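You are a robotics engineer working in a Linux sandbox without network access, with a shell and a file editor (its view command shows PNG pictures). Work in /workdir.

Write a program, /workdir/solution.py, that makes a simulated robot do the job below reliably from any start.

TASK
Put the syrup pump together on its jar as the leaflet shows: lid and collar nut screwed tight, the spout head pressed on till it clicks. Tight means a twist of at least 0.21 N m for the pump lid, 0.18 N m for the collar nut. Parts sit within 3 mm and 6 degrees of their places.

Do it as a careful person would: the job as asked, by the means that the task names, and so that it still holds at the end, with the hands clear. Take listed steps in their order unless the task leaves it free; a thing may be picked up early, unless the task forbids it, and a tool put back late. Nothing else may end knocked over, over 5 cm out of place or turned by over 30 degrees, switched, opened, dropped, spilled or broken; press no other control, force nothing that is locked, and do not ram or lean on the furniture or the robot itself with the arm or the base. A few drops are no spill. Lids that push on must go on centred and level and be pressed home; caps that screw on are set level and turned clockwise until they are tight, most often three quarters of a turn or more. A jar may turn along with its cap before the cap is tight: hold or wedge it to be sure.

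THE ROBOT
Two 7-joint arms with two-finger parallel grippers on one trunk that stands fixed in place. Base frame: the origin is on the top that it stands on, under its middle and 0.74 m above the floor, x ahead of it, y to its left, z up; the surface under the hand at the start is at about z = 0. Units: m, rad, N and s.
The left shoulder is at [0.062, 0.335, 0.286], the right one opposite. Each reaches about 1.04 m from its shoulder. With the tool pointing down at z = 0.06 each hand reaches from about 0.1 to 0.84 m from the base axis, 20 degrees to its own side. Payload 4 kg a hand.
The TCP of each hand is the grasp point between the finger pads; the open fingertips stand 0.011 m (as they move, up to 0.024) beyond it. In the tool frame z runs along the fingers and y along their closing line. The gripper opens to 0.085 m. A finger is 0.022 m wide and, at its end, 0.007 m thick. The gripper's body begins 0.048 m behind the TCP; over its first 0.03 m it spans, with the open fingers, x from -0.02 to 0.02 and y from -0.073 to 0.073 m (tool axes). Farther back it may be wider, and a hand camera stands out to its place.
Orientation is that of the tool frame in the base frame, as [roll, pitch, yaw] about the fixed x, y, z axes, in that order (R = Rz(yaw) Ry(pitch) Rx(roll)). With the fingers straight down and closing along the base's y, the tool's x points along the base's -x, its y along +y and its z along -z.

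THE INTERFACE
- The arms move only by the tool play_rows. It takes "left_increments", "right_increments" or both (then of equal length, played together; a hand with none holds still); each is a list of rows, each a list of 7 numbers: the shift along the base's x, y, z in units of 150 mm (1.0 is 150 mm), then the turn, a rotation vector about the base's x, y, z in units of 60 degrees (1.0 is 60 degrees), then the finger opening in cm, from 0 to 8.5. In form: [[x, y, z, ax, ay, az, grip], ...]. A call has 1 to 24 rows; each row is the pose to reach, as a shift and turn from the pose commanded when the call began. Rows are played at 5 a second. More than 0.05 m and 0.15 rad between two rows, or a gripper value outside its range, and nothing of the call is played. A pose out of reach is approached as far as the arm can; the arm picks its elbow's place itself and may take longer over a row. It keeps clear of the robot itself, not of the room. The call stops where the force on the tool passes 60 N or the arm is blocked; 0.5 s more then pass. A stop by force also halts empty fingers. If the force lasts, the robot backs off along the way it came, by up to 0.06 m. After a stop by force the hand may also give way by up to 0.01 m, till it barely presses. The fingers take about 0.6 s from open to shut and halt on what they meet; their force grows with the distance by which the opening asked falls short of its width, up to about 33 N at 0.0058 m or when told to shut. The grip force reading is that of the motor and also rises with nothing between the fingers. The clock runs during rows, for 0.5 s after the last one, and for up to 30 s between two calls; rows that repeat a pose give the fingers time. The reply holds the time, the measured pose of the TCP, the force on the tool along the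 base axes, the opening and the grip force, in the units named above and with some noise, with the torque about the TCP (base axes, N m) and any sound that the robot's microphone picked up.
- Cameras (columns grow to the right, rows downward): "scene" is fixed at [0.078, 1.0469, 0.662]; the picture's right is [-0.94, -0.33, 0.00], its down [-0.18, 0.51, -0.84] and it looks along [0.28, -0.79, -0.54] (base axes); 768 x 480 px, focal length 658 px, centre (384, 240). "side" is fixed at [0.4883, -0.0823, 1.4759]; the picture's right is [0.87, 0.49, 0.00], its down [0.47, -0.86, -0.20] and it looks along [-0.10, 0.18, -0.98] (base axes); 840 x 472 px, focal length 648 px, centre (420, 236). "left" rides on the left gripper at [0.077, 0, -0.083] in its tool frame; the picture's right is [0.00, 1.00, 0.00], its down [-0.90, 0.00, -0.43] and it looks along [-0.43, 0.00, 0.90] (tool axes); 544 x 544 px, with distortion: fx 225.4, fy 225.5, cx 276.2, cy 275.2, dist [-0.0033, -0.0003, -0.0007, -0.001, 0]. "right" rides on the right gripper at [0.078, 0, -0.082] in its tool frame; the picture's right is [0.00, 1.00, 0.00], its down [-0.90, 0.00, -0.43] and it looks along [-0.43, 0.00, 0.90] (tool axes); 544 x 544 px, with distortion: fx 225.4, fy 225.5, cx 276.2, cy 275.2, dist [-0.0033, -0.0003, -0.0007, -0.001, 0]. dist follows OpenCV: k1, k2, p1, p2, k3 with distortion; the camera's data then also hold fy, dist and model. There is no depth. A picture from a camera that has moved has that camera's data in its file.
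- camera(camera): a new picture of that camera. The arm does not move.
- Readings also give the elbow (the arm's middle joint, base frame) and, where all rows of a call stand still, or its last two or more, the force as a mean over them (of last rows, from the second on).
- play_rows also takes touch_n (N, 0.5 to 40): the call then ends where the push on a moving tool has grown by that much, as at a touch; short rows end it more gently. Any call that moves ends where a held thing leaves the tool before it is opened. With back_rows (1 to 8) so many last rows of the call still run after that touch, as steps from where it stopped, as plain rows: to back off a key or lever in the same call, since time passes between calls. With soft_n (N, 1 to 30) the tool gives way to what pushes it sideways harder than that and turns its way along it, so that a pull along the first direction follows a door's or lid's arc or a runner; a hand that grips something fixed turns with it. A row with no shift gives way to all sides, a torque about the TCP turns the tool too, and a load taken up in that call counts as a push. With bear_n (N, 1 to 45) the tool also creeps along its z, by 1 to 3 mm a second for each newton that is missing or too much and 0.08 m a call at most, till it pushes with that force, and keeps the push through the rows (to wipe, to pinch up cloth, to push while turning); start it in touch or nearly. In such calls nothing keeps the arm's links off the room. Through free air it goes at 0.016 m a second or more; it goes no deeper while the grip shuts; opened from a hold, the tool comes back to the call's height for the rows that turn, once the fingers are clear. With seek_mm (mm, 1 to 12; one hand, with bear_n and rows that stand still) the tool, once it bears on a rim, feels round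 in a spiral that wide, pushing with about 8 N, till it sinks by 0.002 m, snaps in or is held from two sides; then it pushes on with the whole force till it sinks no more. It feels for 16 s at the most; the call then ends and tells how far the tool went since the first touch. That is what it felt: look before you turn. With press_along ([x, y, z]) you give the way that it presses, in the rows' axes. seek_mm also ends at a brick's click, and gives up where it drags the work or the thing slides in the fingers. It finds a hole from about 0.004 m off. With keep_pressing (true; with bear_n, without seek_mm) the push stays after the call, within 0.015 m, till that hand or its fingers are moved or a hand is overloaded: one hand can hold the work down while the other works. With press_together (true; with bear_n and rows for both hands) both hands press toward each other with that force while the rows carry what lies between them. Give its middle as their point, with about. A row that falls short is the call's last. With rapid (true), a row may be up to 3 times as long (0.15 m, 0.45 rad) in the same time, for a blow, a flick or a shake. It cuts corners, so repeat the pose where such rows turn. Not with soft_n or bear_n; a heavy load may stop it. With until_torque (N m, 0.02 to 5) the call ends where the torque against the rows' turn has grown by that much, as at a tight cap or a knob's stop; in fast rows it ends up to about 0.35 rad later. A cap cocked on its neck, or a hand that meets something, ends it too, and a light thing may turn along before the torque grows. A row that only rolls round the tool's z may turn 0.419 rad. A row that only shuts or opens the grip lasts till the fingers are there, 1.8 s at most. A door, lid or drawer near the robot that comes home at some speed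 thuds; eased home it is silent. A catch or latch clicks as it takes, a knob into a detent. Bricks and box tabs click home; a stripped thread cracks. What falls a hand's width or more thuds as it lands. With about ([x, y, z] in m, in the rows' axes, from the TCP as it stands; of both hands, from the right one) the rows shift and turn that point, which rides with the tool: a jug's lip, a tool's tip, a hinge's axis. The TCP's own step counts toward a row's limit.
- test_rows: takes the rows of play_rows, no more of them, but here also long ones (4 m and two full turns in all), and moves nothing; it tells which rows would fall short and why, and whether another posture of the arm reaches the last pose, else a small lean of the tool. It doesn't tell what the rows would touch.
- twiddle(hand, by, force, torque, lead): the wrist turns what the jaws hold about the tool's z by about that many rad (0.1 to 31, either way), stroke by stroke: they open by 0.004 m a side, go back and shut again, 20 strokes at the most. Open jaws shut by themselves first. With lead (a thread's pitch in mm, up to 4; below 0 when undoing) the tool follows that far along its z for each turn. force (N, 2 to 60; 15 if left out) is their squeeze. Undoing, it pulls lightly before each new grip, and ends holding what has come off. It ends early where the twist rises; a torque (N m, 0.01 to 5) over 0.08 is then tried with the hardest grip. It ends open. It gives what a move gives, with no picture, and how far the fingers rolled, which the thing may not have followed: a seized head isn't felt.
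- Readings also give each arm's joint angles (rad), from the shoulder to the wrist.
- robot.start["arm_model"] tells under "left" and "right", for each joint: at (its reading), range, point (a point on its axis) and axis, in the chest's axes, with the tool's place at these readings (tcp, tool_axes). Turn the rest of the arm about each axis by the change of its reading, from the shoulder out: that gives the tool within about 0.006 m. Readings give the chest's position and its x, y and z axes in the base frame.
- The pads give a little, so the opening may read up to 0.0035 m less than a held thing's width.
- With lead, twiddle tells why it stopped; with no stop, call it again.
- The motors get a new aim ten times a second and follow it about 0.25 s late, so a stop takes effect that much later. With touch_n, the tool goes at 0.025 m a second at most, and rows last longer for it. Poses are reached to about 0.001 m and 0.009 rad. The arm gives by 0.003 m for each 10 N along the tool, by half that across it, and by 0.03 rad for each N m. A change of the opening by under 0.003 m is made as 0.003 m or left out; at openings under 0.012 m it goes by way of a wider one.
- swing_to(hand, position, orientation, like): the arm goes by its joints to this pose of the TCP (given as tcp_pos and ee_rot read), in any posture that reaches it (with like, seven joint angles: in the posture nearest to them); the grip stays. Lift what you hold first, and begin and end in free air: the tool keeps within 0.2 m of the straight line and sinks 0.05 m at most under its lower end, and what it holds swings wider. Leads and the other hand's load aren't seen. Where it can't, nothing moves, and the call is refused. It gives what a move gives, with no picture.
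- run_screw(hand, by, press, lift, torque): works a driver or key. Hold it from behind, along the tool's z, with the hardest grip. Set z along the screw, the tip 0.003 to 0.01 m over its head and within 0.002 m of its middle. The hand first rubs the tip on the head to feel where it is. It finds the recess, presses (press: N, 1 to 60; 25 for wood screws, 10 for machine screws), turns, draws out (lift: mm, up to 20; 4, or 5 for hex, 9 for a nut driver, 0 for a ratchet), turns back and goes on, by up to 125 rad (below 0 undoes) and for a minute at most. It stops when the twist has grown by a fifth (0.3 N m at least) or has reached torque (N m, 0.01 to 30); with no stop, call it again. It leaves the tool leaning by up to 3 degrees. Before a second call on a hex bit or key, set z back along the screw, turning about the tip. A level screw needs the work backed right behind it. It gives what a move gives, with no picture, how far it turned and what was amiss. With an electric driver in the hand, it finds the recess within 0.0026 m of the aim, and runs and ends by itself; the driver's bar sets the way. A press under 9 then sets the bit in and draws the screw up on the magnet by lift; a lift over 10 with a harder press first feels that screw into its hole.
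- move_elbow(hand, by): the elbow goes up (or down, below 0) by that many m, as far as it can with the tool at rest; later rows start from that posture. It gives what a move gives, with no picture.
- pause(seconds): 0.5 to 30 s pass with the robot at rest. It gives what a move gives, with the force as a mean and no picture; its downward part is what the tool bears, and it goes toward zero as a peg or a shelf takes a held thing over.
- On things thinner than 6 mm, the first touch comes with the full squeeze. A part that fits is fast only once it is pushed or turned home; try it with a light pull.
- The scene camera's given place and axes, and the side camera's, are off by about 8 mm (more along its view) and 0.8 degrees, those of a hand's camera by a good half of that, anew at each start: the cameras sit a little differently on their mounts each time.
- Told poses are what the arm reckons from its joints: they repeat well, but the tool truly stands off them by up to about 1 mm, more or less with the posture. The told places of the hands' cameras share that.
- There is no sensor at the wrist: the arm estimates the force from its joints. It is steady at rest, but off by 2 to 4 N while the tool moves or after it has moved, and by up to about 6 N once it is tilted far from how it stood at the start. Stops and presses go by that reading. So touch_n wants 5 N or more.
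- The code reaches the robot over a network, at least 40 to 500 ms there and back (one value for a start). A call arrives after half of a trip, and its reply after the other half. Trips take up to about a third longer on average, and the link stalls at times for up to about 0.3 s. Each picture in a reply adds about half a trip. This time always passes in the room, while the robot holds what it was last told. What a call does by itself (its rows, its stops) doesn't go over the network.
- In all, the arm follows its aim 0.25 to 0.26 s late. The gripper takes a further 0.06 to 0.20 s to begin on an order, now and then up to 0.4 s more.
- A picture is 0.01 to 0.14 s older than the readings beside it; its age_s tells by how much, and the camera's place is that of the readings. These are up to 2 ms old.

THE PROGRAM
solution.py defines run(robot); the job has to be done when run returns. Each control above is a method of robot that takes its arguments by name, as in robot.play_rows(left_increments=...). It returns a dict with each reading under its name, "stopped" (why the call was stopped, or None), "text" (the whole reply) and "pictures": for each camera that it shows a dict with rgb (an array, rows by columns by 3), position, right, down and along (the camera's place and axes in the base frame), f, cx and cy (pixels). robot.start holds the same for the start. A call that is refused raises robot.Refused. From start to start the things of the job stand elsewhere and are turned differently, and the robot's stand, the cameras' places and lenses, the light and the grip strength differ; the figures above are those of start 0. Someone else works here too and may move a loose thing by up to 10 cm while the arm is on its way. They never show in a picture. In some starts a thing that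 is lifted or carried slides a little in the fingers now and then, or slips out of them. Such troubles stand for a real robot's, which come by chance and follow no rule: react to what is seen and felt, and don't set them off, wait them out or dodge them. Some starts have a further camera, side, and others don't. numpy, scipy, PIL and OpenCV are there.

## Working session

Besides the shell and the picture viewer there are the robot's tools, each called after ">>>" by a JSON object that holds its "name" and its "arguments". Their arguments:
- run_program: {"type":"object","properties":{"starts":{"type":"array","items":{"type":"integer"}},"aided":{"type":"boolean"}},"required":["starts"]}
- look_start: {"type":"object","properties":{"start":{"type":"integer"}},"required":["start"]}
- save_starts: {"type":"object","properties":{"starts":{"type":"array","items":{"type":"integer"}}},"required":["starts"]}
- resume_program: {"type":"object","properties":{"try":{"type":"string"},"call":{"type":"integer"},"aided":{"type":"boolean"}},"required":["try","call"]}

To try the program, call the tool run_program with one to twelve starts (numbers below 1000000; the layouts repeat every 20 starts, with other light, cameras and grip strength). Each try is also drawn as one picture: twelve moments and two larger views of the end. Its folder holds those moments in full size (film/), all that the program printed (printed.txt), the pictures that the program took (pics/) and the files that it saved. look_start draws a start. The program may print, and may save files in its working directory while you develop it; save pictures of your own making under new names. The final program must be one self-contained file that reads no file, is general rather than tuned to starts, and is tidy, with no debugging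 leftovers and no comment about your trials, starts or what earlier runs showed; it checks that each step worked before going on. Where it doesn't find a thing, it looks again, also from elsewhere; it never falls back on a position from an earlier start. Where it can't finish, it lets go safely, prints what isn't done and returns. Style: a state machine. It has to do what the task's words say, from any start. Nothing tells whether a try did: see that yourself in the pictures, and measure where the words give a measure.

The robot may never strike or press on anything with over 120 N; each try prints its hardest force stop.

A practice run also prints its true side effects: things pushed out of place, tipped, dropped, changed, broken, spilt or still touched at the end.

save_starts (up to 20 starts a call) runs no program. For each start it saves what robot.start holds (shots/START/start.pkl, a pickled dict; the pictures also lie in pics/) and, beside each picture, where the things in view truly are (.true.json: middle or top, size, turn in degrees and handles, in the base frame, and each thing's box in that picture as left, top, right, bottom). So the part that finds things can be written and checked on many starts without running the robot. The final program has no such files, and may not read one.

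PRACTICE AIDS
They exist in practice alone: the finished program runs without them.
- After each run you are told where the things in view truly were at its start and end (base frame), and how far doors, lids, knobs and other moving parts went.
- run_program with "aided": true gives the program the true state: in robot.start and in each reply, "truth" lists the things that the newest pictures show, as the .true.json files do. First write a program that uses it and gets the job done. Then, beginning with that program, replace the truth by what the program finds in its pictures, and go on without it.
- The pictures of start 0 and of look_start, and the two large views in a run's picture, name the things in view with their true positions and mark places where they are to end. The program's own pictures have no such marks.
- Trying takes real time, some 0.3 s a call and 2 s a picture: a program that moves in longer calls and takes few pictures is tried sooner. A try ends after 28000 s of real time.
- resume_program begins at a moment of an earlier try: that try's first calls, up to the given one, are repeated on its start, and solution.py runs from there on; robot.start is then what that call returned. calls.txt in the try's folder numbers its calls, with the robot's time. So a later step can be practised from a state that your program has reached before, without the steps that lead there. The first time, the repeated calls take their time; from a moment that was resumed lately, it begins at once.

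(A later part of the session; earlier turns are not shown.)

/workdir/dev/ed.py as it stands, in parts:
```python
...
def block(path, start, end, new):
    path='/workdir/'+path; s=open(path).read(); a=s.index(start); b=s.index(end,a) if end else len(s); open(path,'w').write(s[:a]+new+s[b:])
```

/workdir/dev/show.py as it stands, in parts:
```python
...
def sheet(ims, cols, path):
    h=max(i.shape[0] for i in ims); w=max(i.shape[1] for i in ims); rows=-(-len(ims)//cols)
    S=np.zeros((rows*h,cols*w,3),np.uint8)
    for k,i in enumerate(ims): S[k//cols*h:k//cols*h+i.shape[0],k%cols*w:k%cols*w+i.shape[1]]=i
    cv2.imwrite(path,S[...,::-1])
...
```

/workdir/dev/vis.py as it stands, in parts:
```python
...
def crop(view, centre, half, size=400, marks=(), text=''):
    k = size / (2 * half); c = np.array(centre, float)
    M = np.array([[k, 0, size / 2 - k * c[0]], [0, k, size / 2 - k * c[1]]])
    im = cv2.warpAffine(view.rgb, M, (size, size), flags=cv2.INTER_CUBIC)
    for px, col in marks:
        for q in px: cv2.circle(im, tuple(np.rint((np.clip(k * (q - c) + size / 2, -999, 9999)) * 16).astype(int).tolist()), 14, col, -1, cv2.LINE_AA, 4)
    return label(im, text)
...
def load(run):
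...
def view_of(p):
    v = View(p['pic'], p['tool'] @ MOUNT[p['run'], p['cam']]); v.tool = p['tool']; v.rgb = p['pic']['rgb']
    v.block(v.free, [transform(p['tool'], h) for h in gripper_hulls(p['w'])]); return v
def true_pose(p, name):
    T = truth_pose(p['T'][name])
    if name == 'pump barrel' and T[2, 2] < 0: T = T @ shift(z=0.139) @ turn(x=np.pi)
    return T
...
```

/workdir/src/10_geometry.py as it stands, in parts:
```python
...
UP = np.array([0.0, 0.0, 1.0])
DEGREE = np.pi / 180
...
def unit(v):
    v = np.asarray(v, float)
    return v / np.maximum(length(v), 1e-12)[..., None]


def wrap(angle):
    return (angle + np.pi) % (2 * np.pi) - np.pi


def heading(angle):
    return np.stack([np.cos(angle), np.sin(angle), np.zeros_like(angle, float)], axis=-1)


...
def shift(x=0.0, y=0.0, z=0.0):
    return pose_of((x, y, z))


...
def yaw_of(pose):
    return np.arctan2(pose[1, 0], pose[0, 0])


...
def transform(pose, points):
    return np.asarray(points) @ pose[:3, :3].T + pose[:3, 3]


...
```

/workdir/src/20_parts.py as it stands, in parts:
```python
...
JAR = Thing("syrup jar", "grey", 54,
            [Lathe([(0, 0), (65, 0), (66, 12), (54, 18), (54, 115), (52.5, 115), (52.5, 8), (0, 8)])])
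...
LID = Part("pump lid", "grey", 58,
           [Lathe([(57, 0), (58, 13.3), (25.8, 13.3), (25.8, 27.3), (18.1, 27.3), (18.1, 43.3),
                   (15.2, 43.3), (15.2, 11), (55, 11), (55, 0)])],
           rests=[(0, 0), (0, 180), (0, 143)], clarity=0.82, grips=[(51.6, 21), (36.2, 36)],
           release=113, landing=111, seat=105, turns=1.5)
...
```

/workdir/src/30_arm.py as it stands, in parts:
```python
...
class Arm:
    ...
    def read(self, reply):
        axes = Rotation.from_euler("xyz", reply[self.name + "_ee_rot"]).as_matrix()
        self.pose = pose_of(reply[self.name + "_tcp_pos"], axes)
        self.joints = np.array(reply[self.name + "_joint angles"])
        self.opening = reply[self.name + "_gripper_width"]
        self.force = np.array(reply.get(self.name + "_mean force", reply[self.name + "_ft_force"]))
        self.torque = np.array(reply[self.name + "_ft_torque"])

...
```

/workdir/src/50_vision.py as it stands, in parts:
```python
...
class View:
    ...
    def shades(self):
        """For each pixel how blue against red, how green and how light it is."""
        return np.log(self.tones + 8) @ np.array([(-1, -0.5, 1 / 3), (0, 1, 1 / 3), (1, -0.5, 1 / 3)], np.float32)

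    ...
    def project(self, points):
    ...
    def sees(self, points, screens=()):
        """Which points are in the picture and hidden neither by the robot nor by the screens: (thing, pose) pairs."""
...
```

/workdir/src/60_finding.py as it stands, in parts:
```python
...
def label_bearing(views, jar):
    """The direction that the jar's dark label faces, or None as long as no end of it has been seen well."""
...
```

```bash
cd /workdir && cat src/50_vision.py src/70_holds.py; cat dev/vis.py dev/wrap.py dev/log.sh dev/t_onpump.py
```

```text
# ----------------------------------------------------------------------------
# Vision: pictures of the hand cameras, and fitting the shapes' edges to them
# ----------------------------------------------------------------------------

SAMPLE_PIXELS = 2.5

# Each colour as ranges of blue against red, of green and of lightness, all counted from the wood of the top.
COLOURS = {"grey": [(0.1, 0.8), (-0.23, 0.14), (-9, 9)], "white": [(0.1, 0.8), (-0.23, 0.14), (-0.35, 9)],
           "black": [(-0.2, 0.8), (-0.23, 0.14), (-9, -0.3)], "blue": [(0.65, 9), (-0.4, 0.1), (-9, 9)],
           "green": [(0.2, 1.2), (0.17, 9), (-9, 9)], "yellow": [(-9, -0.1), (0.08, 9), (-9, 9)],
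           "red": [(-9, -0.1), (-9, -0.17), (-9, 9)], "wood": [(-0.35, 0.28), (-0.2, 0.2), (-9, 9)]}

# Straight edges on one side of the open gripper, in the tool frame (mm); they show where the camera sits.
GRIPPER_EDGES = np.array([
    [(-11.15, 42.83, 4.72), (-11.11, 42.78, -24.91)], [(6.44, 41.85, 8.24), (-4.94, 42.76, 10.28)],
    [(10.73, 47.81, 7.09), (10.69, 42.67, 6.99)], [(7.03, 56.0, -8.29), (7.12, 56.0, -21.68)],
    [(16.9, 29.47, -50.05), (16.95, 20.81, -60.17)], [(17.2, 37.85, -58.52), (17.28, 28.26, -69.77)],
    [(9.99, 14.89, -49.3), (10.13, 8.21, -49.37)], [(9.98, 6.66, -49.63), (10.05, 0.97, -51.19)],
    [(12.64, 73.04, -44.02), (12.74, 71.23, -57.38)], [(-12.07, 61.77, -44.81), (-12.01, 59.25, -63.78)],
    [(6.89, 66.18, -33.71), (6.99, 61.11, -31.96)]])


def gripper_hulls(opening):
    """Convex bodies, in the tool frame, that cover the gripper as its own camera sees it."""
    half, tip = 500 * opening, 1000 * tip_depth(opening)
    pad = [(11, y, z) for y in (half, half + 7) for z in (tip - 3, tip - 38)] + [(7, half, tip), (7, half + 7, tip)]
    finger = [(7, y, z) for y in (half + 3, half + 14) for z in (tip - 6, tip - 50)]
    links = [(17, half + 1, tip - 43), (17, half + 9, tip - 39), (13, half + 27, tip - 45), (13, half + 32, tip - 50),
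             (13, 72, -90), (17, 6.5, -77), (-17, 6.5, -77)]
    palm = [(10, 0, -49), (10, 17, -49), (18, 22, -60), (30, 30, -85), (30, 0, -85)]
    return [np.vstack([body, np.multiply(body, (-1, 1, 1))]) * (1, side, 1) / 1000
            for body in (pad, finger, links, palm) for side in (1, -1)]


def camera_pose(picture):
    axes = np.column_stack([picture[axis] for axis in ("right", "down", "along")])
    return pose_of(picture["position"], Rotation.from_matrix(axes).as_matrix())


class View:
    """A picture with its camera's pose and lens, and a mask of where the robot is not in the way."""

    def __init__(self, picture, pose):
        self.pose, self.eye = pose, pose[:3, 3]
        self.focal = np.array([picture["f"], picture.get("fy", picture["f"])])
        self.centre = np.array([picture["cx"], picture["cy"]])
        self.distortion = picture.get("dist", [0] * 5)
        self.tones = cv2.GaussianBlur(np.asarray(picture["rgb"], np.float32), (0, 0), 0.6)
        self.free = np.pad(np.ones(np.subtract(self.tones.shape[:2], 6), np.uint8), 3)
        self.wood, self.maps = np.zeros(3), {}

    def shades(self):
        """For each pixel how blue against red, how green and how light it is."""
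        return np.log(self.tones + 8) @ np.array([(-1, -0.5, 1 / 3), (0, 1, 1 / 3), (1, -0.5, 1 / 3)], np.float32)

    def tint(self, colour):
        """For each pixel how far it has that colour, from 0 to 1."""
        if colour not in self.maps:
            low, high = np.transpose(COLOURS[colour])
            shades = self.shades() - self.wood
            self.maps[colour] = np.clip(np.minimum(shades - low, high - shades) / (0.18, 0.1, 0.35), 0, 1).prod(axis=2).astype(np.float32)
        return self.maps[colour]

    def grain(self, blur):
        """For each pixel the way that edges run there, as a vector of twice their angle; it is short where they are faint."""
        if blur not in self.maps:
            across, down = (cv2.Scharr(self.tones, cv2.CV_32F, *order, scale=1 / 32) for order in ((1, 0), (0, 1)))
            tensor = np.stack([across ** 2 - down ** 2, 2 * across * down, across ** 2 + down ** 2], axis=2).sum(axis=3)
            tensor = cv2.GaussianBlur(tensor, (0, 0), blur)
            self.maps[blur] = (tensor[..., :2] / (tensor[..., 2:] + 80 / blur)).astype(np.float16)
        return self.maps[blur]

    def block(self, mask, hulls):
        """Clear the mask where the convex bodies show."""
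        for hull in hulls:
            if np.any((hull - self.eye) @ self.pose[:3, 2] > 0.01):
                corners = cv2.convexHull(np.clip(self.project(hull), -2e4, 2e4).round().astype(np.int32))
                cv2.fillConvexPoly(mask, corners, 0)
                cv2.polylines(mask, [corners], True, 0, 2)
        return mask

    def project(self, points):
        local = (points - self.eye) @ self.pose[:3, :3]
        x, y = np.moveaxis(local[..., :2] / np.maximum(local[..., 2:], 0.003), -1, 0)
        k1, k2, p1, p2, k3 = self.distortion
        r2 = x * x + y * y
        near = r2 < 5
        swell = 1 + near * (r2 * (k1 + r2 * (k2 + r2 * k3)) + 2 * p1 * y + 2 * p2 * x)
        return np.stack([x * swell + near * p2 * r2, y * swell + near * p1 * r2], axis=-1) * self.focal + self.centre

    def edges(self, shapes, pose, screens=()):
        """The shapes' edge points in sight: in the room, in the picture, and their normals in the picture."""
        eye = transform(inverse(pose), self.eye)
        spacing = SAMPLE_PIXELS * length(eye - shapes[0].skin.mean(axis=0)) / self.focal[0]
        points, tangents = joined([shape.edges(eye, spacing) for shape in shapes])
        for shape in shapes:
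            seen = ~shape.hides(points, eye)
            points, tangents = points[seen], tangents[seen]
        points, tangents = transform(pose, points), tangents @ pose[:3, :3].T
        pixels = self.project(points)
        along = unit(self.project(points + 1e-4 * tangents) - pixels)
        seen = self.sees(points, screens)
        return points[seen], pixels[seen], along[seen, ::-1] * (1, -1)

    def sees(self, points, screens=()):
        """Which points are in the picture and hidden neither by the robot nor by the screens: (thing, pose) pairs."""
        seen = (look_up(self.free, self.project(points)) > 0) & ((points - self.eye) @ self.pose[:3, 2] > 0.01)
        rays = unit(points - self.eye)
        for thing, pose in screens:
            near = np.flatnonzero(seen & (length(np.cross(rays, transform(pose, thing.centre) - self.eye)) < thing.reach))
            for shape in thing.shapes if len(near) else ():
                seen[near] &= ~shape.hides(transform(inverse(pose), points[near]), transform(inverse(pose), self.eye))
        return seen

    def nearest_edges(self, pixels, normals, reach):
        """How far along each normal the picture has its likeliest edge, and how much that edge counts."""
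        offsets = np.arange(-2 * reach - 2, 2 * reach + 3) / 2
        across = np.array([-1, 0, 1])[:, None, None] * normals[:, ::-1] * (1, -1)
        spots = ((pixels + across)[:, :, None] + offsets[:, None] * normals[:, None]).astype(np.float32)
        strips = cv2.remap(self.tones, spots.reshape(-1, len(offsets), 2), None, cv2.INTER_CUBIC).reshape(3, len(pixels), -1, 3)
        profile = strips.mean(axis=0)
        slope = length(profile[:, 2:] - profile[:, :-2])
        askew = length(strips[2] - strips[0])[:, 2:-2] / 2
        before, here, after = slope[:, :-2], slope[:, 1:-1], slope[:, 2:]
        worth = (here >= before) * (here > after) * here ** 2 / (here ** 2 + (2 * askew) ** 2 + 10 ** 2)
        best = np.arange(len(pixels)), np.argmax(worth * np.sqrt(here) * np.exp(-(offsets[2:-2] / reach) ** 2), axis=1)
        peak = (after - before)[best] / np.maximum(2 * here - before - after, 1e-6)[best] / 4
        return offsets[2:-2][best[1]] + np.clip(peak, -0.25, 0.25), worth[best]

    def sensitivity(self, points, normals):
        """Pixels that edge points move along their normals for each metre along the base axes."""
        return np.sum((self.project(points + 1e-5 * np.eye(3)[:, None]) - self.project(points)) * normals, axis=2).T / 1e-5


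def look_up(image, pixels):
    columns, rows = np.moveaxis(np.clip(np.rint(pixels), 0, np.subtract(image.shape[1::-1], 1)).astype(int), -1, 0)
    return image[rows, columns]


def freedom(shifts=(), turns=()):
    """The ways in which a fit may change a pose, each as long as it is likely: rows of shift and rotation vector."""
    return np.array([[*item, 0, 0, 0] for item in shifts] + [[0, 0, 0, *item] for item in turns])


def fit(shapes, pose, views, ways, pivot=None, screens=(), reaches=(4, 3, 2, 2)):
    """Move the shapes till their edges lie on the pictures'; gives the pose and the share of edges that match."""
    pivot = transform(pose, shapes[0].skin.mean(axis=0)) if pivot is None else pivot
    amounts, now, match = np.zeros(len(ways)), pose, 0.0
    for reach in reaches:
        pieces = []
        for view in views:
            points, pixels, normals = view.edges(shapes, now, screens)
            if len(points):
                pull = view.sensitivity(points, normals)
                pieces.append((np.hstack([pull, np.cross(points - pivot, pull)]) @ ways.T, *view.nearest_edges(pixels, normals, reach)))
        if not pieces:
            return pose, 0.0
        slopes, offsets, worth = joined(pieces)
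        step = np.zeros(len(ways))
        for tolerance in reach * np.array([0.6, 0.4, 0.3, 0.25, 0.25]):
            weights = worth / (1 + ((offsets - slopes @ step) / tolerance) ** 2) ** 2
            step = np.linalg.solve((slopes.T * weights) @ slopes + np.eye(len(ways)), slopes.T @ (weights * offsets) - amounts)
        amounts += step
        offset, rotation = np.split(amounts @ ways, 2)
        now = pose_of(pivot + offset) @ turn(*rotation) @ pose_of(-pivot) @ pose
        match = np.sum(worth * np.exp(-((offsets - slopes @ step) / 0.8) ** 2)) / (len(worth) + 10)
    return now, match


def find_mount(pictures, told):
    """Where the camera truly sits on the tool, from pictures of the open gripper; and how well they match."""
    views = [View(picture, told) for picture in pictures]
    shapes = [Lines(np.vstack([GRIPPER_EDGES, GRIPPER_EDGES * (1, -1, 1)]))]
    ways, pivot = freedom(0.005 * np.eye(3), 0.008 * np.eye(3)), told[:3, 3]
    guesses = [fit(shapes, pose_of(0.007 * np.subtract(offset, 1)), views[:2], ways, pivot, reaches=(20, 14, 9, 5, 3))
               for offset in np.ndindex(3, 3, 3)]
    pose, match = fit(shapes, max(guesses, key=lambda item: item[1])[0], views, ways, pivot, reaches=(3, 2, 2))
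    return inverse(pose) @ told, match


# ----------------------------------------------------------------------------
# Choosing how to take a part and where to put it. A hold is a pose of the tool in the part's frame.
# ----------------------------------------------------------------------------

PLAY, AWKWARD = 0.010, 6.0
BACK_OFF = shift(z=-0.05)
SPINS = np.arange(24) * np.pi / 12
LEVEL_SPINS = np.add.outer((0, np.pi), (0, 0.15, -0.15, 0.3, -0.3)).ravel()
TILTS = np.arange(-11, 13) * np.pi / 12
# Where on the pads the part's axis is pinched: how far in from the tips, how far aside, and what that costs.
PAD_SPOTS = [(0.011, 0, 0), (0.008, 0, 0.1), (0.005, 0, 0.3), (0.008, 0.005, 0.4), (0.008, -0.005, 0.4),
             (0.0045, 0.0055, 0.9), (0.0045, -0.0055, 0.9)]

Hold = namedtuple("Hold", "cost pose width spin tilt")
Plan = namedtuple("Plan", "cost part arm hold target final")


def slant_of(tools):
    """How far the fingers point from straight down, and more where the camera hangs under them."""
    return np.arccos(np.clip(-tools[..., 2, 2], -1, 1)) + 0.4 * np.maximum(0, -tools[..., 2, 0])


class Chooser:
    """Weighs holds, arms and places against each other."""

    def __init__(self, planner):
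        self.planner, self.world, self.arms = planner, planner.world, planner.rig.arms
        self.shunned, self.staged = [], set()

    def holds(self, part, tilts=TILTS):
        """The holds by which the hand can take the part as it lies, the cheapest first."""
        pose, clearance, holds = self.world.poses[part], self.planner.hand_clearance, []
        spins = SPINS if abs(pose[2, 2]) > 0.9 else np.arctan2(pose[2, 1], pose[2, 0]) + LEVEL_SPINS
        spun = np.array([turn(z=spin) for spin in spins])
        for rank, (width, height) in enumerate(part.grips):
            tilted = np.array([shift(z=height) @ POINT_DOWN @ turn(y=tilt) for tilt in tilts])
            on_pads = np.array([shift(aside, 0, depth - tip_depth(width)) for depth, aside, _ in PAD_SPOTS])
            poses = (spun[:, None, None] @ tilted[:, None] @ on_pads).reshape(-1, 4, 4)
            spin, tilt, spot = np.unravel_index(np.arange(len(poses)), (len(spins), len(tilts), len(PAD_SPOTS)))
            tools = pose @ poses
            good = np.flatnonzero(tools[:, 2, 2] < -0.1)
            for opening, move in [(width + 0.003, np.eye(4)), *[(width + PLAY, shift(z=-back)) for back in (0, 0.012, 0.028, 0.05)]]:
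                good = good[clearance(tools[good] @ move, opening) > 0.0007]
            good = good[clearance(shift(z=0.02) @ tools[good], width, skip=[part]) > 0.0007]
            room = clearance(tools[good], width + PLAY, skip=[part, *self.world.stacked], top=False)
            costs = (0.4 * rank + np.array(PAD_SPOTS)[spot[good], 2] + 80 * np.maximum(0, 0.012 - room)
                     + slant_of(tools[good]) ** 2 + 4 * np.abs(tools[good, 2, 1]) * (len(spins) < len(SPINS)))
            holds += [Hold(cost, poses[i], width, spins[spin[i]], tilts[tilt[i]]) for cost, i in zip(costs, good)]
        return sorted(holds, key=score_of)

    def room_to_let_go(self, part, places, hold):
        """For each pose of the part the clearance of the hand that sets it there and opens."""
        tools = places @ hold.pose
        return np.min([self.planner.hand_clearance(tools @ shift(z=-back), hold.width + wider, skip=[part])
                       for back, wider in ((0, 0), (0, PLAY), (0.03, PLAY))], axis=0)

    def takers(self, part, holds):
        """The best few (cost, arm, hold) for each arm, no two of them turned alike."""
        distinct = list({(hold.spin, hold.tilt): hold for hold in reversed(holds)}.values())
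        if not distinct:
            return
        tools = self.world.poses[part] @ np.array([hold.pose for hold in distinct])
        for arm in self.arms:
            costs = (self.planner.ease(arm, tools @ BACK_OFF, tools) + [hold.cost for hold in distinct]
                     + 1.5 * length(tools[:, :3, 3] - arm.base))
            for other, tool in self.shunned:
                offset, rotation = gap(np.tile(tool, (len(tools), 1, 1)), tools)
                costs += (other is arm) * (length(offset) < 0.04) * (1 + 3 * np.exp(-length(rotation) ** 2 / 0.3))
            yield from ((costs[i], arm, distinct[i]) for i in np.argsort(costs)[:12] if np.isfinite(costs[i]))

    def best_target(self, part, arm, hold, start, targets, rise):
< truncated lines 254-286 >
...be let go on the pump."""
        place = self.world.poses[JAR] @ shift(z=part.release)
        return np.array([place @ turn(z=spin) for spin in ([0.0] if part is SPOUT else SPINS)])

    def free_spots(self, part):
        """A few roomy spots on the top that both arms reach well."""
        spots = top_grid([(0.22, -0.28), (min(0.6, self.world.top[1, 0] - 0.15), 0.3)], 0.02).reshape(-1, 3)
        room = np.min([self.world.distance(spots + UP * height, [part], top=False) for height in (0.005, 0.04)], axis=0)
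        merit = np.where(room > part.reach + 0.012, room - 0.1 * length(spots - (0.4, 0, 0)), -np.inf)
        for _ in range(3):
            if np.isfinite(merit.max()):
                yield spots[np.argmax(merit)]
                merit[length(spots - spots[np.argmax(merit)]) < 0.1] = -np.inf

    def resting_places(self, part, standing):
        """A function that gives, for a hold, poses in which to set the part down: upright, or on its side."""
        attitudes = [rest for rest in part.rests if (rest[2, 2] > 0.99 if standing else abs(rest[2, 2]) < 0.7)]
        if not standing:
            attitudes = [] if part is SPOUT else [rest @ turn(z=flip) for rest in attitudes for flip in (0, np.pi)]
        places = np.reshape([part.resting(turn(z=yaw) @ attitude, spot) for spot in self.free_spots(part)
                             for attitude in attitudes for yaw in SPINS[::2]], (-1, 4, 4))
        return lambda hold: places @ turn(z=-hold.spin)

    def staging(self, part, holds):
        """A plan to set the part down in the open, from where it is easier to take; or None."""
        return (self.transfer(part, holds, self.resting_places(part, True), 0.05, False)
                or self.transfer(part, holds, self.resting_places(part, False), 0.05, False))

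    def to_build(self, part):
        """A plan that builds the part in; else one that moves it, or a neighbour in its way, into the open."""
        holds, seats = self.holds(part), self.seats(part)
        steepest = {SPOUT: 0.3, LID: 0.55, NUT: 0.55}.get(part, 1.7)
        plan = self.transfer(part, [hold for hold in holds if abs(hold.tilt) < steepest], lambda hold: seats,
                             self.world.pump().height + 0.03 - part.release, True)
        if plan and plan.cost > AWKWARD and part not in self.staged:
            staging = self.staging(part, holds)
            plan = staging if staging and staging.cost < plan.cost - 2.5 else plan
        centre = transform(self.world.poses[part], part.centre)
        gaps = {other: length(transform(pose, other.cloud) - centre).min() for other, pose in self.world.poses.items()
                if other in STEPS and other not in (part, *self.world.stacked)}
        for other in [part, *sorted((other for other in gaps if gaps[other] < 0.09), key=gaps.get)]:
            plan = plan or self.staging(other, holds if other is part else self.holds(other))
        if plan is None:
            raise Setback(f"no hand can take the {part.name} as it lies")
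        if not plan.final:
            self.staged.add(plan.part)
        return plan

    def to_drive(self, part):
        """A plan to take a part that sits on the pump from straight above, to screw or press it home."""
        seat = self.world.poses[JAR] @ shift(z=part.seat)
        holds = [hold for hold in self.holds(part, [0.0]) if hold.width == part.grips[0, 0] and length(hold.pose[:2, 3]) < 0.001
                 and self.room_to_let_go(part, seat[None], hold)[0] > 0.0015]
        cost, arm, hold = min(self.takers(part, holds), key=score_of, default=(None, None, None))
        if arm is None:
            raise Setback(f"no hand can reach the {part.name} from above")
        return Plan(cost, part, arm, hold, None, True)

    def to_set_down(self, plan, inside):
        """The plan changed to set the held part down in the open, or None."""
        hold = plan.hold._replace(pose=inverse(inside))
        for standing in (True, False):
            best = self.best_target(plan.part, plan.arm, hold, plan.arm.aim, self.resting_places(plan.part, standing)(hold), 0.05)
            if best:
                return plan._replace(target=best[1], final=False)
        return None
"""Offline helpers: exec the sources, load logged pictures, draw overlays."""
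import glob, pickle, sys, os, time
for _f in sorted(glob.glob('/workdir/src/*.py')): exec(compile(open(_f).read(), _f, 'exec'))
exec(open('/workdir/dev/common.py').read())
sys.path.insert(0, '/workdir/dev')
from show import pics, sheet, label
np.set_printoptions(precision=2, suppress=True, linewidth=170)
RUNS = sorted(os.path.basename(d) for d in glob.glob('/workdir/runs/009_*') + glob.glob('/workdir/runs/010_*'))
def tool_of(p):
    l, c = p['last'], p['cam']
    return pose_of(l[c + '_tcp_pos'], Rotation.from_euler('xyz', l[c + '_ee_rot']).as_matrix())
def crop(view, centre, half, size=400, marks=(), text=''):
    k = size / (2 * half); c = np.array(centre, float)
    M = np.array([[k, 0, size / 2 - k * c[0]], [0, k, size / 2 - k * c[1]]])
    im = cv2.warpAffine(view.rgb, M, (size, size), flags=cv2.INTER_CUBIC)
    for px, col in marks:
        for q in px: cv2.circle(im, tuple(np.rint((np.clip(k * (q - c) + size / 2, -999, 9999)) * 16).astype(int).tolist()), 14, col, -1, cv2.LINE_AA, 4)
    return label(im, text)
def overlay(view, shapes, pose, size=400, text='', pad=1.25, screens=()):
    P, px, n = view.edges(shapes, pose, screens)
    h = view.project(transform(pose, np.vstack([x for s in shapes for x in s.hulls]))); lo, hi = np.clip(h.min(0), 0, 544), np.clip(h.max(0), 0, 544)
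    return crop(view, (lo + hi) / 2, max(8, pad * (hi - lo).max() / 2), size, [(px, (0, 255, 255))], text)
MOUNT = pickle.load(open('/workdir/dev/mount.pkl', 'rb')); _TOLD = {}
def load(run):
    P = pics(run); st = pickle.load(open(f'/workdir/runs/{run}/log.pkl', 'rb'))[0]['reply']
    for c in ('left', 'right'):
        _TOLD[run, c] = inverse(tool_of(dict(last=st, cam=c))) @ camera_pose(st['pictures'][c])
        if (run, c) not in MOUNT:
            MOUNT[run, c] = find_mount([st['pictures'][c]] + [p['pic'] for p in P if p['cam'] == c and p['last'][c + '_gripper_width'] > 0.084][:4], _TOLD[run, c])[0]
            pickle.dump(MOUNT, open('/workdir/dev/mount.pkl', 'wb'))
    for i, p in enumerate(P):
        p['run'], p['i'] = run, i; p['tool'] = camera_pose(p['pic']) @ inverse(_TOLD[run, p['cam']]); p['w'] = p['last'][p['cam'] + '_gripper_width']
        p['T'] = {t['name']: t for t in p['truth'] or []}
    return P
def view_of(p):
    v = View(p['pic'], p['tool'] @ MOUNT[p['run'], p['cam']]); v.tool = p['tool']; v.rgb = p['pic']['rgb']
    v.block(v.free, [transform(p['tool'], h) for h in gripper_hulls(p['w'])]); return v
def true_pose(p, name):
    T = truth_pose(p['T'][name])
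    if name == 'pump barrel' and T[2, 2] < 0: T = T @ shift(z=0.139) @ turn(x=np.pi)
    return T
_WOOD = {}
def full_view(p, P):
    v = view_of(p); k = p['run'], p['cam']
    if k not in _WOOD: _WOOD[k] = wood_shade([view_of(q) for q in P if q['cam'] == p['cam'] and (q['tag'].startswith('survey') or q['tag'] == '')])
    v.wood = _WOOD[k]; return v
def error(thing, T, U):
    d = (transform(T, thing.centre) - transform(U, thing.centre)) * 1000
    a = np.arccos(np.clip(T[:3, 2] @ U[:3, 2], -1, 1)) / DEGREE if thing.round or thing is SPRING else length(gap(T, U)[1]) / DEGREE
    return np.r_[d, a]

class FakeRig:
    def __init__(s, run):
        st = pickle.load(open(f'/workdir/runs/{run}/log.pkl', 'rb'))[0]['reply']
        s.robot = type('R', (), dict(start=st))(); s.arms = [Arm(n, st) for n in ('left', 'right')]
    def picture(s, arm): return s.p['pic']
def eyes_for(run):
    P = load(run); rig = FakeRig(run); world = World(rig.arms); eyes = Eyes(rig, world)
    for a in rig.arms: eyes.mounts[a] = MOUNT[run, a.name]
    def shot(p):
        for a in rig.arms: a.read(p['last'])
        rig.p = p; arm = rig.arms[p['cam'] == 'right']; return arm, eyes.shoot(arm)
    def look(p):
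        arm, sh = shot(p); v = eyes.develop(arm, [sh])[0]; v.rgb = p['pic']['rgb']; return v
    for a in rig.arms: eyes.develop(a, [shot(p)[1] for p in P if p['cam'] == a.name and (p['tag'].startswith('survey') or p['tag'] == '')][:4])
    return P, eyes, look

def set_world(W, p):
    w = p['world']; W.poses = {PARTS[n]: T.copy() for n, T in w['poses'].items()}; W.stacked = {PARTS[n]: T for n, T in w['stacked'].items()}; W.top = w['top']
    if LEAFLET in W.poses and W.top is not None: W.place_wall()
def groups(P, prefix):
    out = []
    for p in P:
        if p['tag'].startswith(prefix):
            if out and out[-1][-1]['i'] == p['i'] - 1: out[-1].append(p)
            else: out.append([p])
    return out

# ---- development wrapper
import builtins, traceback
np.set_printoptions(precision=1, suppress=True, linewidth=200)
STATES = 'survey search read_label choose approach grip lift set_down align insert press release screw check check_bore recover finish'.split()
MAX_SETBACKS = 3
def dev_job(robot):
    out = open('out.txt', 'w'); G = globals(); real_print = builtins.print
    def note(*a): real_print(*a, file=out, flush=True)
    def both(*a):
        note(*a)
        if not str(a[0]).startswith('   #'): real_print(*a)
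    G['print'] = both; G['note'] = note
    spy = Spy(robot); job = Job(spy); job.spy = spy
    def truth(name):
        for t in spy.log[-1]['reply'].get('truth', []):
            if t['name'] == name: return truth_pose(t)
    def err(thing, T):
        U = truth(thing.name)
        if U is None or T is None: return 'no truth'
        a = np.arccos(np.clip(abs(T[:3, 2] @ U[:3, 2]) if thing is BARREL else T[:3, 2] @ U[:3, 2], -1, 1)) if thing.round or thing is SPRING else length(gap(T, U)[1])
        c = UP * 0.0695 if thing is BARREL else thing.centre
        return f'err {(transform(T, c) - transform(U, c)) * 1000} {a / DEGREE * (thing is not BALL):.1f}deg'
    job.err = err; job.truth = truth
    E = job.eyes
    def patch(obj, name, after):
        f = obj[name] if isinstance(obj, dict) else getattr(obj, name)
        def g(*a, **k):
            r = f(*a, **k); after(r, *a, **k); return r
        obj.__setitem__(name, g) if isinstance(obj, dict) else setattr(obj, name, g)
    patch(E, 'refind', lambda r, th, *a, **k: spy.tag.startswith(('survey', 'search')) or note(f'      refind {th.name} {r[0]:.2f} {err(th, r[1])}'))
    patch(E, 'find_on_pump', lambda r, p, h, v: note(f'      on pump {p.name} {r[0]:.2f} off {(r[1][:3, 3] - UP * h) * 1000} lean {lean_of(r[1]) / DEGREE:.1f} yaw {yaw_of(r[1]) / DEGREE:.1f} {err(p, job.world.poses[JAR] @ r[1])}'))
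    patch(G, 'fit_held', lambda r, p, v, i: note(f'      held {p.name} change {(transform(r, p.centre) - transform(i, p.centre)) * 1000} {length(gap(r, i)[1]) / DEGREE:.1f}deg {err(p, v.tool @ r)}'))
    patch(G, 'bore_contrast', lambda r, *a: note(f'      bore {r:.2f}'))
    def after_label(r, v, j):
        U = truth(JAR.name); note(f'      label {r if r is None else round(r / DEGREE + 90)} true {U is not None and round(yaw_of(U) / DEGREE)}')
    patch(G, 'label_bearing', after_label)
    def after_update(r, *a, **k):
        T = {}
        for e in spy.log[-60:]:
            if e['tag'] == spy.tag: T.update({t['name']: t for t in e['reply'].get('truth', [])})
        spy.log.append(dict(n=spy.n, call='note', tag=spy.tag, args={}, reply=dict(truth=list(T.values()))))
        note('      top', (job.world.top.ravel() * 100).round(), 'walls', job.world.walls)
        for th in THINGS: note('      ', th.name, job.world.poses[th][:3, 3] * 1000 if th in job.world.poses else 'MISSING', err(th, job.world.poses.get(th)))
    patch(E, 'update', after_update)
    def after_shoot(r, arm):
        spy.log[-1]['world'] = dict(poses={t.name: T for t, T in job.world.poses.items()}, stacked={t.name: T for t, T in job.world.stacked.items()}, inside=job.inside, top=job.world.top)
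    patch(E, 'shoot', after_shoot)
    patch(job, 'twist', lambda r, *a: note(f'      twist {a[0]:.2f} -> {r} total {job.turned[job.plan.part]:.2f}', spy.st(job.plan.arm)))
    patch(job, 'lower', lambda r, *a: note('      lower', spy.st(job.plan.arm), f'foot {1000 * job.foot_height():.1f}', err(job.plan.part, job.plan.arm.pose @ job.inside)))
    def wrapped(name, f):
        def g():
            if spy.last['clock'] > 1000: raise RuntimeError('dev time limit')
            spy.tag = f'{name} {job.part.name}'; t0 = time.process_time(); note(f'#{spy.n} t={spy.last["clock"]:.0f} {spy.tag}')
            r = f(); p = job.plan
            if name == 'choose' and p: note(f'      plan {p.arm.name} {p.part.name} cost {p.cost:.2f} tilt {p.hold.tilt / DEGREE:.0f} w {p.hold.width:.4f} final {p.final} cpu {time.process_time() - t0:.1f}')
            if name in ('grip', 'press'): note('      ', spy.st(p.arm))
            return r
        g.__name__ = name; return g
    for name in STATES: setattr(job, name, wrapped(name, getattr(job, name)))
    return job
def run(robot):
    job = dev_job(robot)
    try: job.run()
    except Exception: print(traceback.format_exc()[-1500:])
    finally: job.spy.save()
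#!/bin/bash
# usage: dev/log.sh run from to  (call numbers)
awk -v a=$2 -v b=$3 '/^#[0-9]/{n=substr($1,2)+0} n>=a && n<=b' /workdir/runs/$1/out.txt | grep -v "^       [a-z]" | sed 's/; the commanded pose.*//; s/the force on the tool changed by as much as was asked/TOUCH/; s/np.float64//g' | cut -c1-${4:-190}
exec(open('/workdir/dev/vis.py').read())
import sys
rows=[]
for run in sys.argv[1:]:
    P, eyes, look = eyes_for(run); W = eyes.world; seen=Counter()
    for p in P:
        if not p['tag'].startswith(('after ', 'check ')) or 'syrup jar' not in p['T']: continue
        name = p['tag'][6:]; part = PARTS[name]; seen[name]+=1
        if seen[name] > 1: continue
        jar = true_pose(p, 'syrup jar'); W.poses = {JAR: jar}; W.stacked = {}
        i = STEPS.index(part)
        if 'pump lid' not in p['T']: continue
        lid = true_pose(p, 'pump lid'); off = lid[2,3]-LID.seat
        if length((lid-jar)[:2,3])>0.004: continue
        for q in STEPS[:i+1]:
            z = true_pose(p, q.name)[2,3] if q.name in p['T'] and q not in IN_BORE else q.seat+off
            W.stack(q, shift(z=z))
        v = look(p); 
        if i>0: W.put(JAR, eyes.refind(JAR,[v])[1])
        for q, present in ((part, 1), *[(n,0) for n in STEPS[i+1:] if n not in IN_BORE][:1]):
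            if q in IN_BORE: continue
            h = W.stacked[q][2,3] if present else q.landing+off
            if not present: W.stack(q, shift(z=h))
            s, place = eyes.find_on_pump(q, h, [v]); scr = W.others(q)
            m = fit(q.shapes, W.poses[JAR] @ place, [v], freedom([*0.0002*np.eye(3)]), None, scr, (2,))[1]
            n = len(v.edges(q.shapes, W.poses[JAR] @ place, scr)[0])
            print(f'{q.name:13s} present {present} score {s:.2f} match {m:.2f} n {n} dz {1000*(place[2,3]-h):.1f} lean {lean_of(place)/DEGREE:.1f} {run} {p["i"]}', flush=True)
```

```bash
cd /workdir && ls runs | tail -30 && for r in runs/013_*; do echo $r $(grep -c "label" $r/out.txt); grep -A3 "read_label" $r/out.txt | grep -E "label |refind" | tr '\n' '|' | cut -c1-400; echo; done
```

```text
009_start20
009_start34
009_start39
010_start41
010_start42
010_start43
010_start44
010_start45
010_start47
010_start49
010_start50
010_start51
010_start56
011_start60
011_start63
012_start60
012_start63
012_start64
013_start61
013_start62
013_start63
013_start64
013_start65
013_start66
013_start67
013_start68
013_start69
013_start70
013_start71
013_start72
runs/013_start61 8
#323 t=515 read_label spout head|      refind syrup jar 0.53 err [-2.4  0.3 -0.7] 0.0deg|#353 t=568 read_label spout head|      refind syrup jar 0.57 err [-1.7  0.4 -0.5] 0.0deg|#382 t=616 read_label spout head|      refind syrup jar 0.59 err [-1.4  1.  -0.3] 0.0deg|#413 t=676 read_label spout head|      refind syrup jar 0.58 err [-1.4  0.7 -0.2] 0.0deg|

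runs/013_start62 6
#305 t=511 read_label spout head|      refind syrup jar 0.19 err [-0.3  0.6 -0.9] 0.0deg|#335 t=560 read_label spout head|      refind syrup jar 0.41 err [-0.5  0.4 -1.1] 0.0deg|#367 t=627 read_label spout head|      refind syrup jar 0.41 err [-0.2  0.4 -1.1] 0.0deg|

runs/013_start63 6
#435 t=844 read_label spout head|      refind syrup jar 0.51 err [-1.1 -0.1 -0.2] 0.0deg|#467 t=914 read_label spout head|      refind syrup jar 0.54 err [-0.4  0.1  0.2] 0.0deg|#499 t=984 read_label spout head|      refind syrup jar 0.53 err [-0.3 -0.5  0.4] 0.0deg|

runs/013_start64 6
#334 t=556 read_label spout head|      refind syrup jar 0.24 err [-0.4 -0.  -0.6] 0.0deg|#364 t=610 read_label spout head|      refind syrup jar 0.45 err [-0.1  0.1 -0.6] 0.0deg|#395 t=668 read_label spout head|      refind syrup jar 0.43 err [-0.3  0.1 -0.5] 0.0deg|

runs/013_start65 6
#304 t=489 read_label spout head|      refind syrup jar 0.26 err [-1.2 -1.2 -0.9] 0.0deg|#335 t=541 read_label spout head|      refind syrup jar 0.41 err [-1.2 -1.3 -0.8] 0.0deg|#366 t=598 read_label spout head|      refind syrup jar 0.42 err [-1.  -1.3 -0.7] 0.0deg|

runs/013_start66 9
#361 t=647 read_label spout head|      refind syrup jar 0.55 err [ 0.4  0.4 -0.8] 0.0deg|#393 t=710 read_label spout head|      refind syrup jar 0.64 err [ 0.6  0.1 -0.5] 0.0deg|      label None true -80|      refind syrup jar 0.66 err [-0.4  1.4 -0.4] 0.0deg|#433 t=797 read_label spout head|      refind syrup jar 0.64 err [ 0.5  0.1 -0.7] 0.0deg|      label None true -80|      refind syrup jar 0.

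runs/013_start67 8
#312 t=602 read_label spout head|      refind syrup jar 0.19 err [-1.1 -0.  -0.1] 0.0deg|#343 t=666 read_label spout head|      refind syrup jar 0.41 err [-0.4  0.1  0.4] 0.0deg|#374 t=736 read_label spout head|      refind syrup jar 0.39 err [-0.5  0.2  0.6] 0.0deg|#405 t=805 read_label spout head|      refind syrup jar 0.38 err [-0.7 -0.2 -0. ] 0.0deg|

runs/013_start68 6
#353 t=582 read_label spout head|      refind syrup jar 0.37 err [ 0.6 -0.1 -1.1] 0.0deg|#385 t=638 read_label spout head|      refind syrup jar 0.43 err [ 1.  -0.4 -0.6] 0.0deg|#416 t=693 read_label spout head|      refind syrup jar 0.42 err [ 1.2 -0.3 -0.4] 0.0deg|

runs/013_start69 8
#312 t=502 read_label spout head|      refind syrup jar 0.26 err [ 0.7 -0.7 -0.7] 0.0deg|#344 t=560 read_label spout head|      refind syrup jar 0.45 err [ 0.6 -0.5 -0.9] 0.0deg|#375 t=614 read_label spout head|      refind syrup jar 0.45 err [ 0.6 -0.4 -0.9] 0.0deg|#406 t=671 read_label spout head|      refind syrup jar 0.45 err [ 0.6 -0.3 -0.8] 0.0deg|

runs/013_start70 5
#377 t=685 read_label spout head|      refind syrup jar 0.68 err [ 0.7 -0.7 -0.1] 0.0deg|      label None true 91|      refind syrup jar 0.55 err [ 1.1 -0.7 -0.1] 0.0deg|#411 t=758 read_label spout head|      refind syrup jar 0.83 err [ 0.8 -1.   0.1] 0.0deg|      label 90 true 91|

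runs/013_start71 0

runs/013_start72 8
#381 t=740 read_label spout head|      refind syrup jar 0.54 err [ 0.5 -0.4 -0.6] 0.0deg|#413 t=809 read_label spout head|      refind syrup jar 0.53 err [ 0.3 -0.5 -0.6] 0.0deg|#445 t=875 read_label spout head|      refind syrup jar 0.56 err [ 0.3 -0.3 -0.6] 0.0deg|#477 t=943 read_label spout head|      refind syrup jar 0.54 err [ 0.6 -0.3 -0.6] 0.0deg|
```

```bash
cd /workdir && sed -n 60,110p src/70_holds.py
```

```text
        """The best few (cost, arm, hold) for each arm, no two of them turned alike."""
        distinct = list({(hold.spin, hold.tilt): hold for hold in reversed(holds)}.values())
        if not distinct:
            return
        tools = self.world.poses[part] @ np.array([hold.pose for hold in distinct])
        for arm in self.arms:
            costs = (self.planner.ease(arm, tools @ BACK_OFF, tools) + [hold.cost for hold in distinct]
                     + 1.5 * length(tools[:, :3, 3] - arm.base))
            for other, tool in self.shunned:
                offset, rotation = gap(np.tile(tool, (len(tools), 1, 1)), tools)
                costs += (other is arm) * (length(offset) < 0.04) * (1 + 3 * np.exp(-length(rotation) ** 2 / 0.3))
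            yield from ((costs[i], arm, distinct[i]) for i in np.argsort(costs)[:12] if np.isfinite(costs[i]))

    def best_target(self, part, arm, hold, start, targets, rise):
        """The cost and pose of the best of the targets for a part in that hold, or None."""
        tools = targets @ hold.pose
        good = np.flatnonzero(tools[:, 2, 2] < 0.2)
        room = self.room_to_let_go(part, targets[good], hold)
        good = good[room > 0.0007]
        if not len(good):
            return None
        tools = tools[good]
        crowd = self.planner.hand_clearance(tools, hold.width + PLAY, skip=[part, JAR, *self.world.stacked], top=False)
        costs = (self.planner.ease(arm, shift(z=rise) @ tools, tools @ BACK_OFF, tools) + slant_of(tools) ** 2 + 40 * np.maximum(0, 0.04 - crowd)
                 + 0.1 * length(gap(np.tile(start, (len(tools), 1, 1)), tools)[1]) + length(tools[:, :3, 3] - arm.base))
        return (costs.min(), targets[good[np.argmin(costs)]]) if np.isfinite(costs.min()) else None

    def transfer(self, part, holds, targets_for, rise, final):
        """The best plan to take the part by one of the holds to one of the targets for that hold, or None."""
        usable, verdicts = [], {}
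        for hold in holds:
            kind = hold.width, hold.tilt, *(turn(z=-hold.spin) @ hold.pose)[:3, 3].round(5)
            if kind not in verdicts:
                targets = targets_for(hold)[::5]
                targets = targets[(targets @ hold.pose)[:, 2, 2] < 0.2]
                verdicts[kind] = len(targets) and self.room_to_let_go(part, targets, hold).max() > 0.0007
            if verdicts[kind] or (part is SPOUT and final):
                usable.append(hold)
        plans = []
        for cost, arm, hold in self.takers(part, usable):
            best = self.best_target(part, arm, hold, self.world.poses[part] @ hold.pose, targets_for(hold), rise)
            if best:
                plans.append(Plan(cost + best[0], part, arm, hold, best[1], final))
        return min(plans, key=score_of, default=None)

    def seats(self, part):
        """The poses in which the part may be let go on the pump."""
        place = self.world.poses[JAR] @ shift(z=part.release)
        return np.array([place @ turn(z=spin) for spin in ([0.0] if part is SPOUT else SPINS)])

    def free_spots(self, part):
```

```bash
cd /workdir && export OMP_NUM_THREADS=1 && cat > /tmp/l1.py <<'E'
exec(open('/workdir/dev/vis.py').read())
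ims=[]
for n in range(61,73):
    run=f'013_start{n}'
    P=load(run)
    Q=[p for p in P if p['tag'].startswith('read_label') and 'syrup jar' in p['T']]
    for p in Q[:1]+ (Q[-1:] if n in (66,70) else []):
        v=view_of(p); jar=true_pose(p,'syrup jar')
        c=v.project(transform(jar,UP*0.06))
        rel=wrap(yaw_of(jar)-np.pi/2-np.arctan2(*(v.eye-jar[:3,3])[1::-1]))/DEGREE
        ims.append(crop(v,c,110,330,text=f'{n} rel {rel:.0f}'))
sheet(ims,5,'view/s.png')
E
python3 /tmp/l1.py
```

```text
(no output)
```

View /workdir/view/s.png

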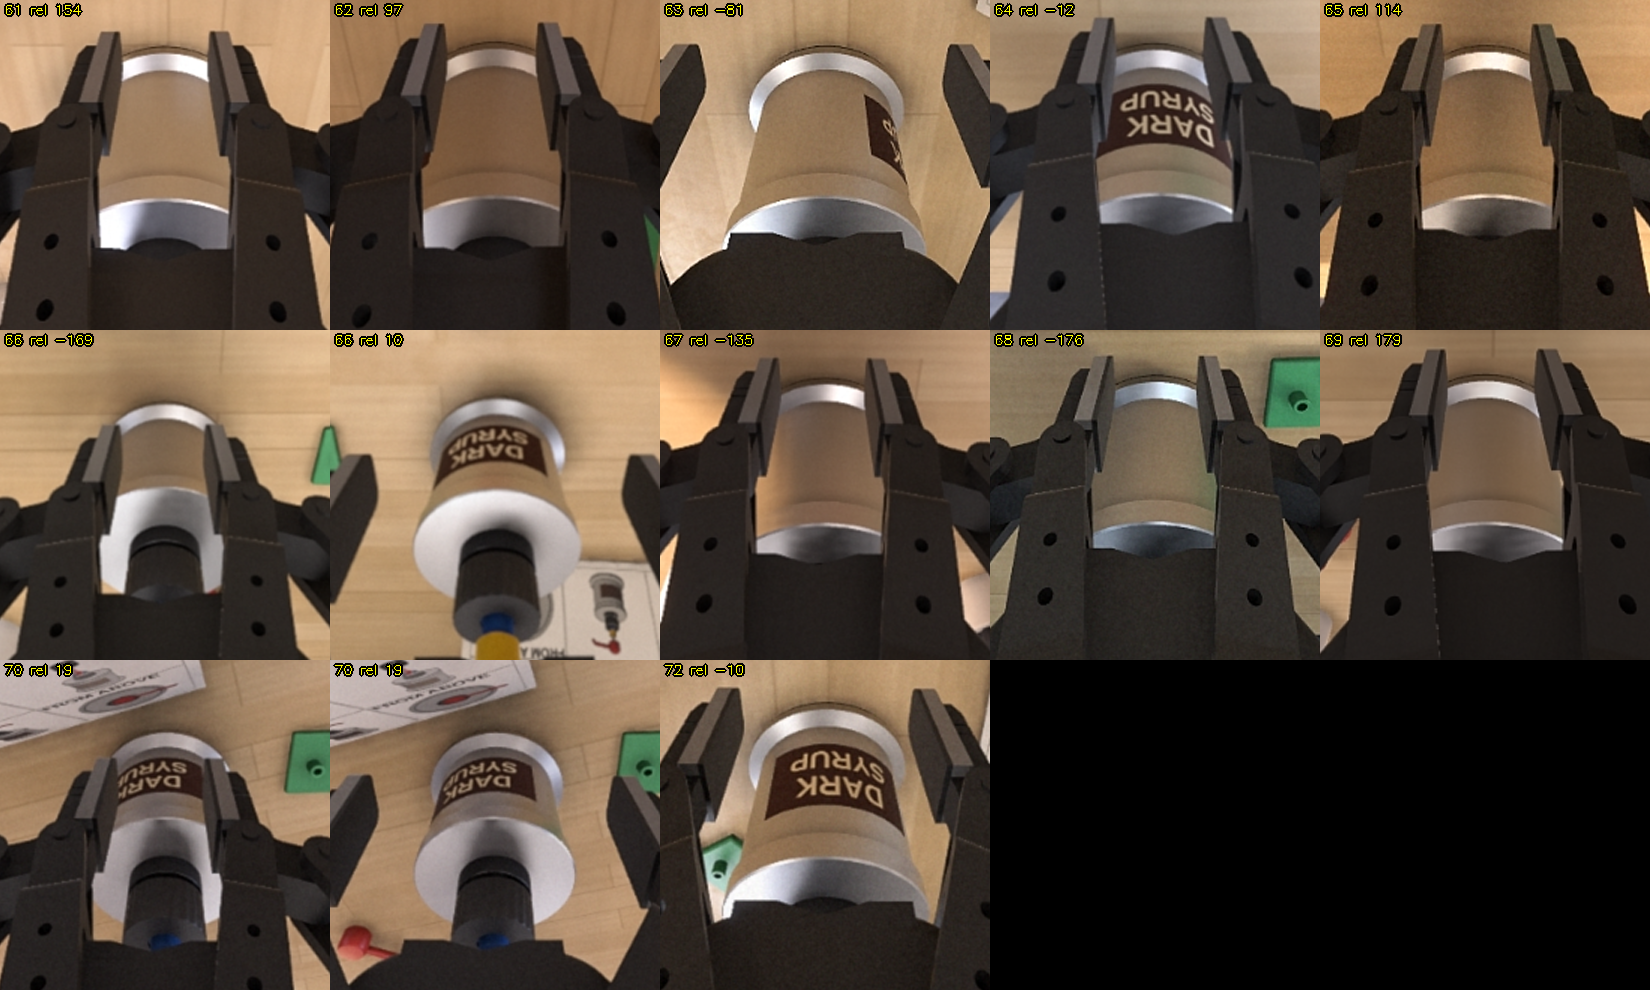

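```bash
cd /workdir && export OMP_NUM_THREADS=1 && cat > /tmp/e.py <<'E'
exec(open('/workdir/dev/ed.py').read())
block('src/60_finding.py', 'def label_bearing(views, jar):', None, '''def label_bearing(views, jar):
    """The direction that the jar's dark label faces, or None as long as no end of it has been seen well."""
    out, votes = heading(np.arange(360) * DEGREE), np.zeros(360)
    for view in views:
        facing, light = np.sum(unit((view.eye - jar[:3, 3] - out * JAR.size)[:, :2]) * out[:, :2], axis=1), []
        for height in (0.027, 0.040, 0.079, 0.092):
            points = jar[:3, 3] + out * JAR.size + UP * height
            pixels = view.project(points)[None].astype(np.float32)
            seen = view.sees(points, [(LID, jar @ shift(z=LID.seat))]) & (facing > 0.3)
            light.append(np.where(seen, cv2.remap(view.shades()[..., 2], pixels, None, cv2.INTER_LINEAR)[0], np.nan))
        darker = np.fmax(*np.clip([light[0] - light[1], light[3] - light[2]], 0, 0.7))
        votes += np.nan_to_num(darker / 0.35 - 1) * facing
    cover = ndimage.uniform_filter1d(votes, 105, mode="wrap") * 105
    best = np.argmax(cover)
    distinct = cover[best] - max(cover[best - 8], cover[(best + 8) % 360])
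    return best * DEGREE if cover[best] > 8 and distinct > 3 else None
''')
E
cat dev/ed.py
```

```text
def sub(path, old, new):
    path='/workdir/'+path; s=open(path).read(); assert s.count(old)==1, (path, old[:60], s.count(old)); open(path,'w').write(s.replace(old,new))
def block(path, start, end, new):
    path='/workdir/'+path; s=open(path).read(); a=s.index(start); b=s.index(end,a) if end else len(s); open(path,'w').write(s[:a]+new+s[b:])
```

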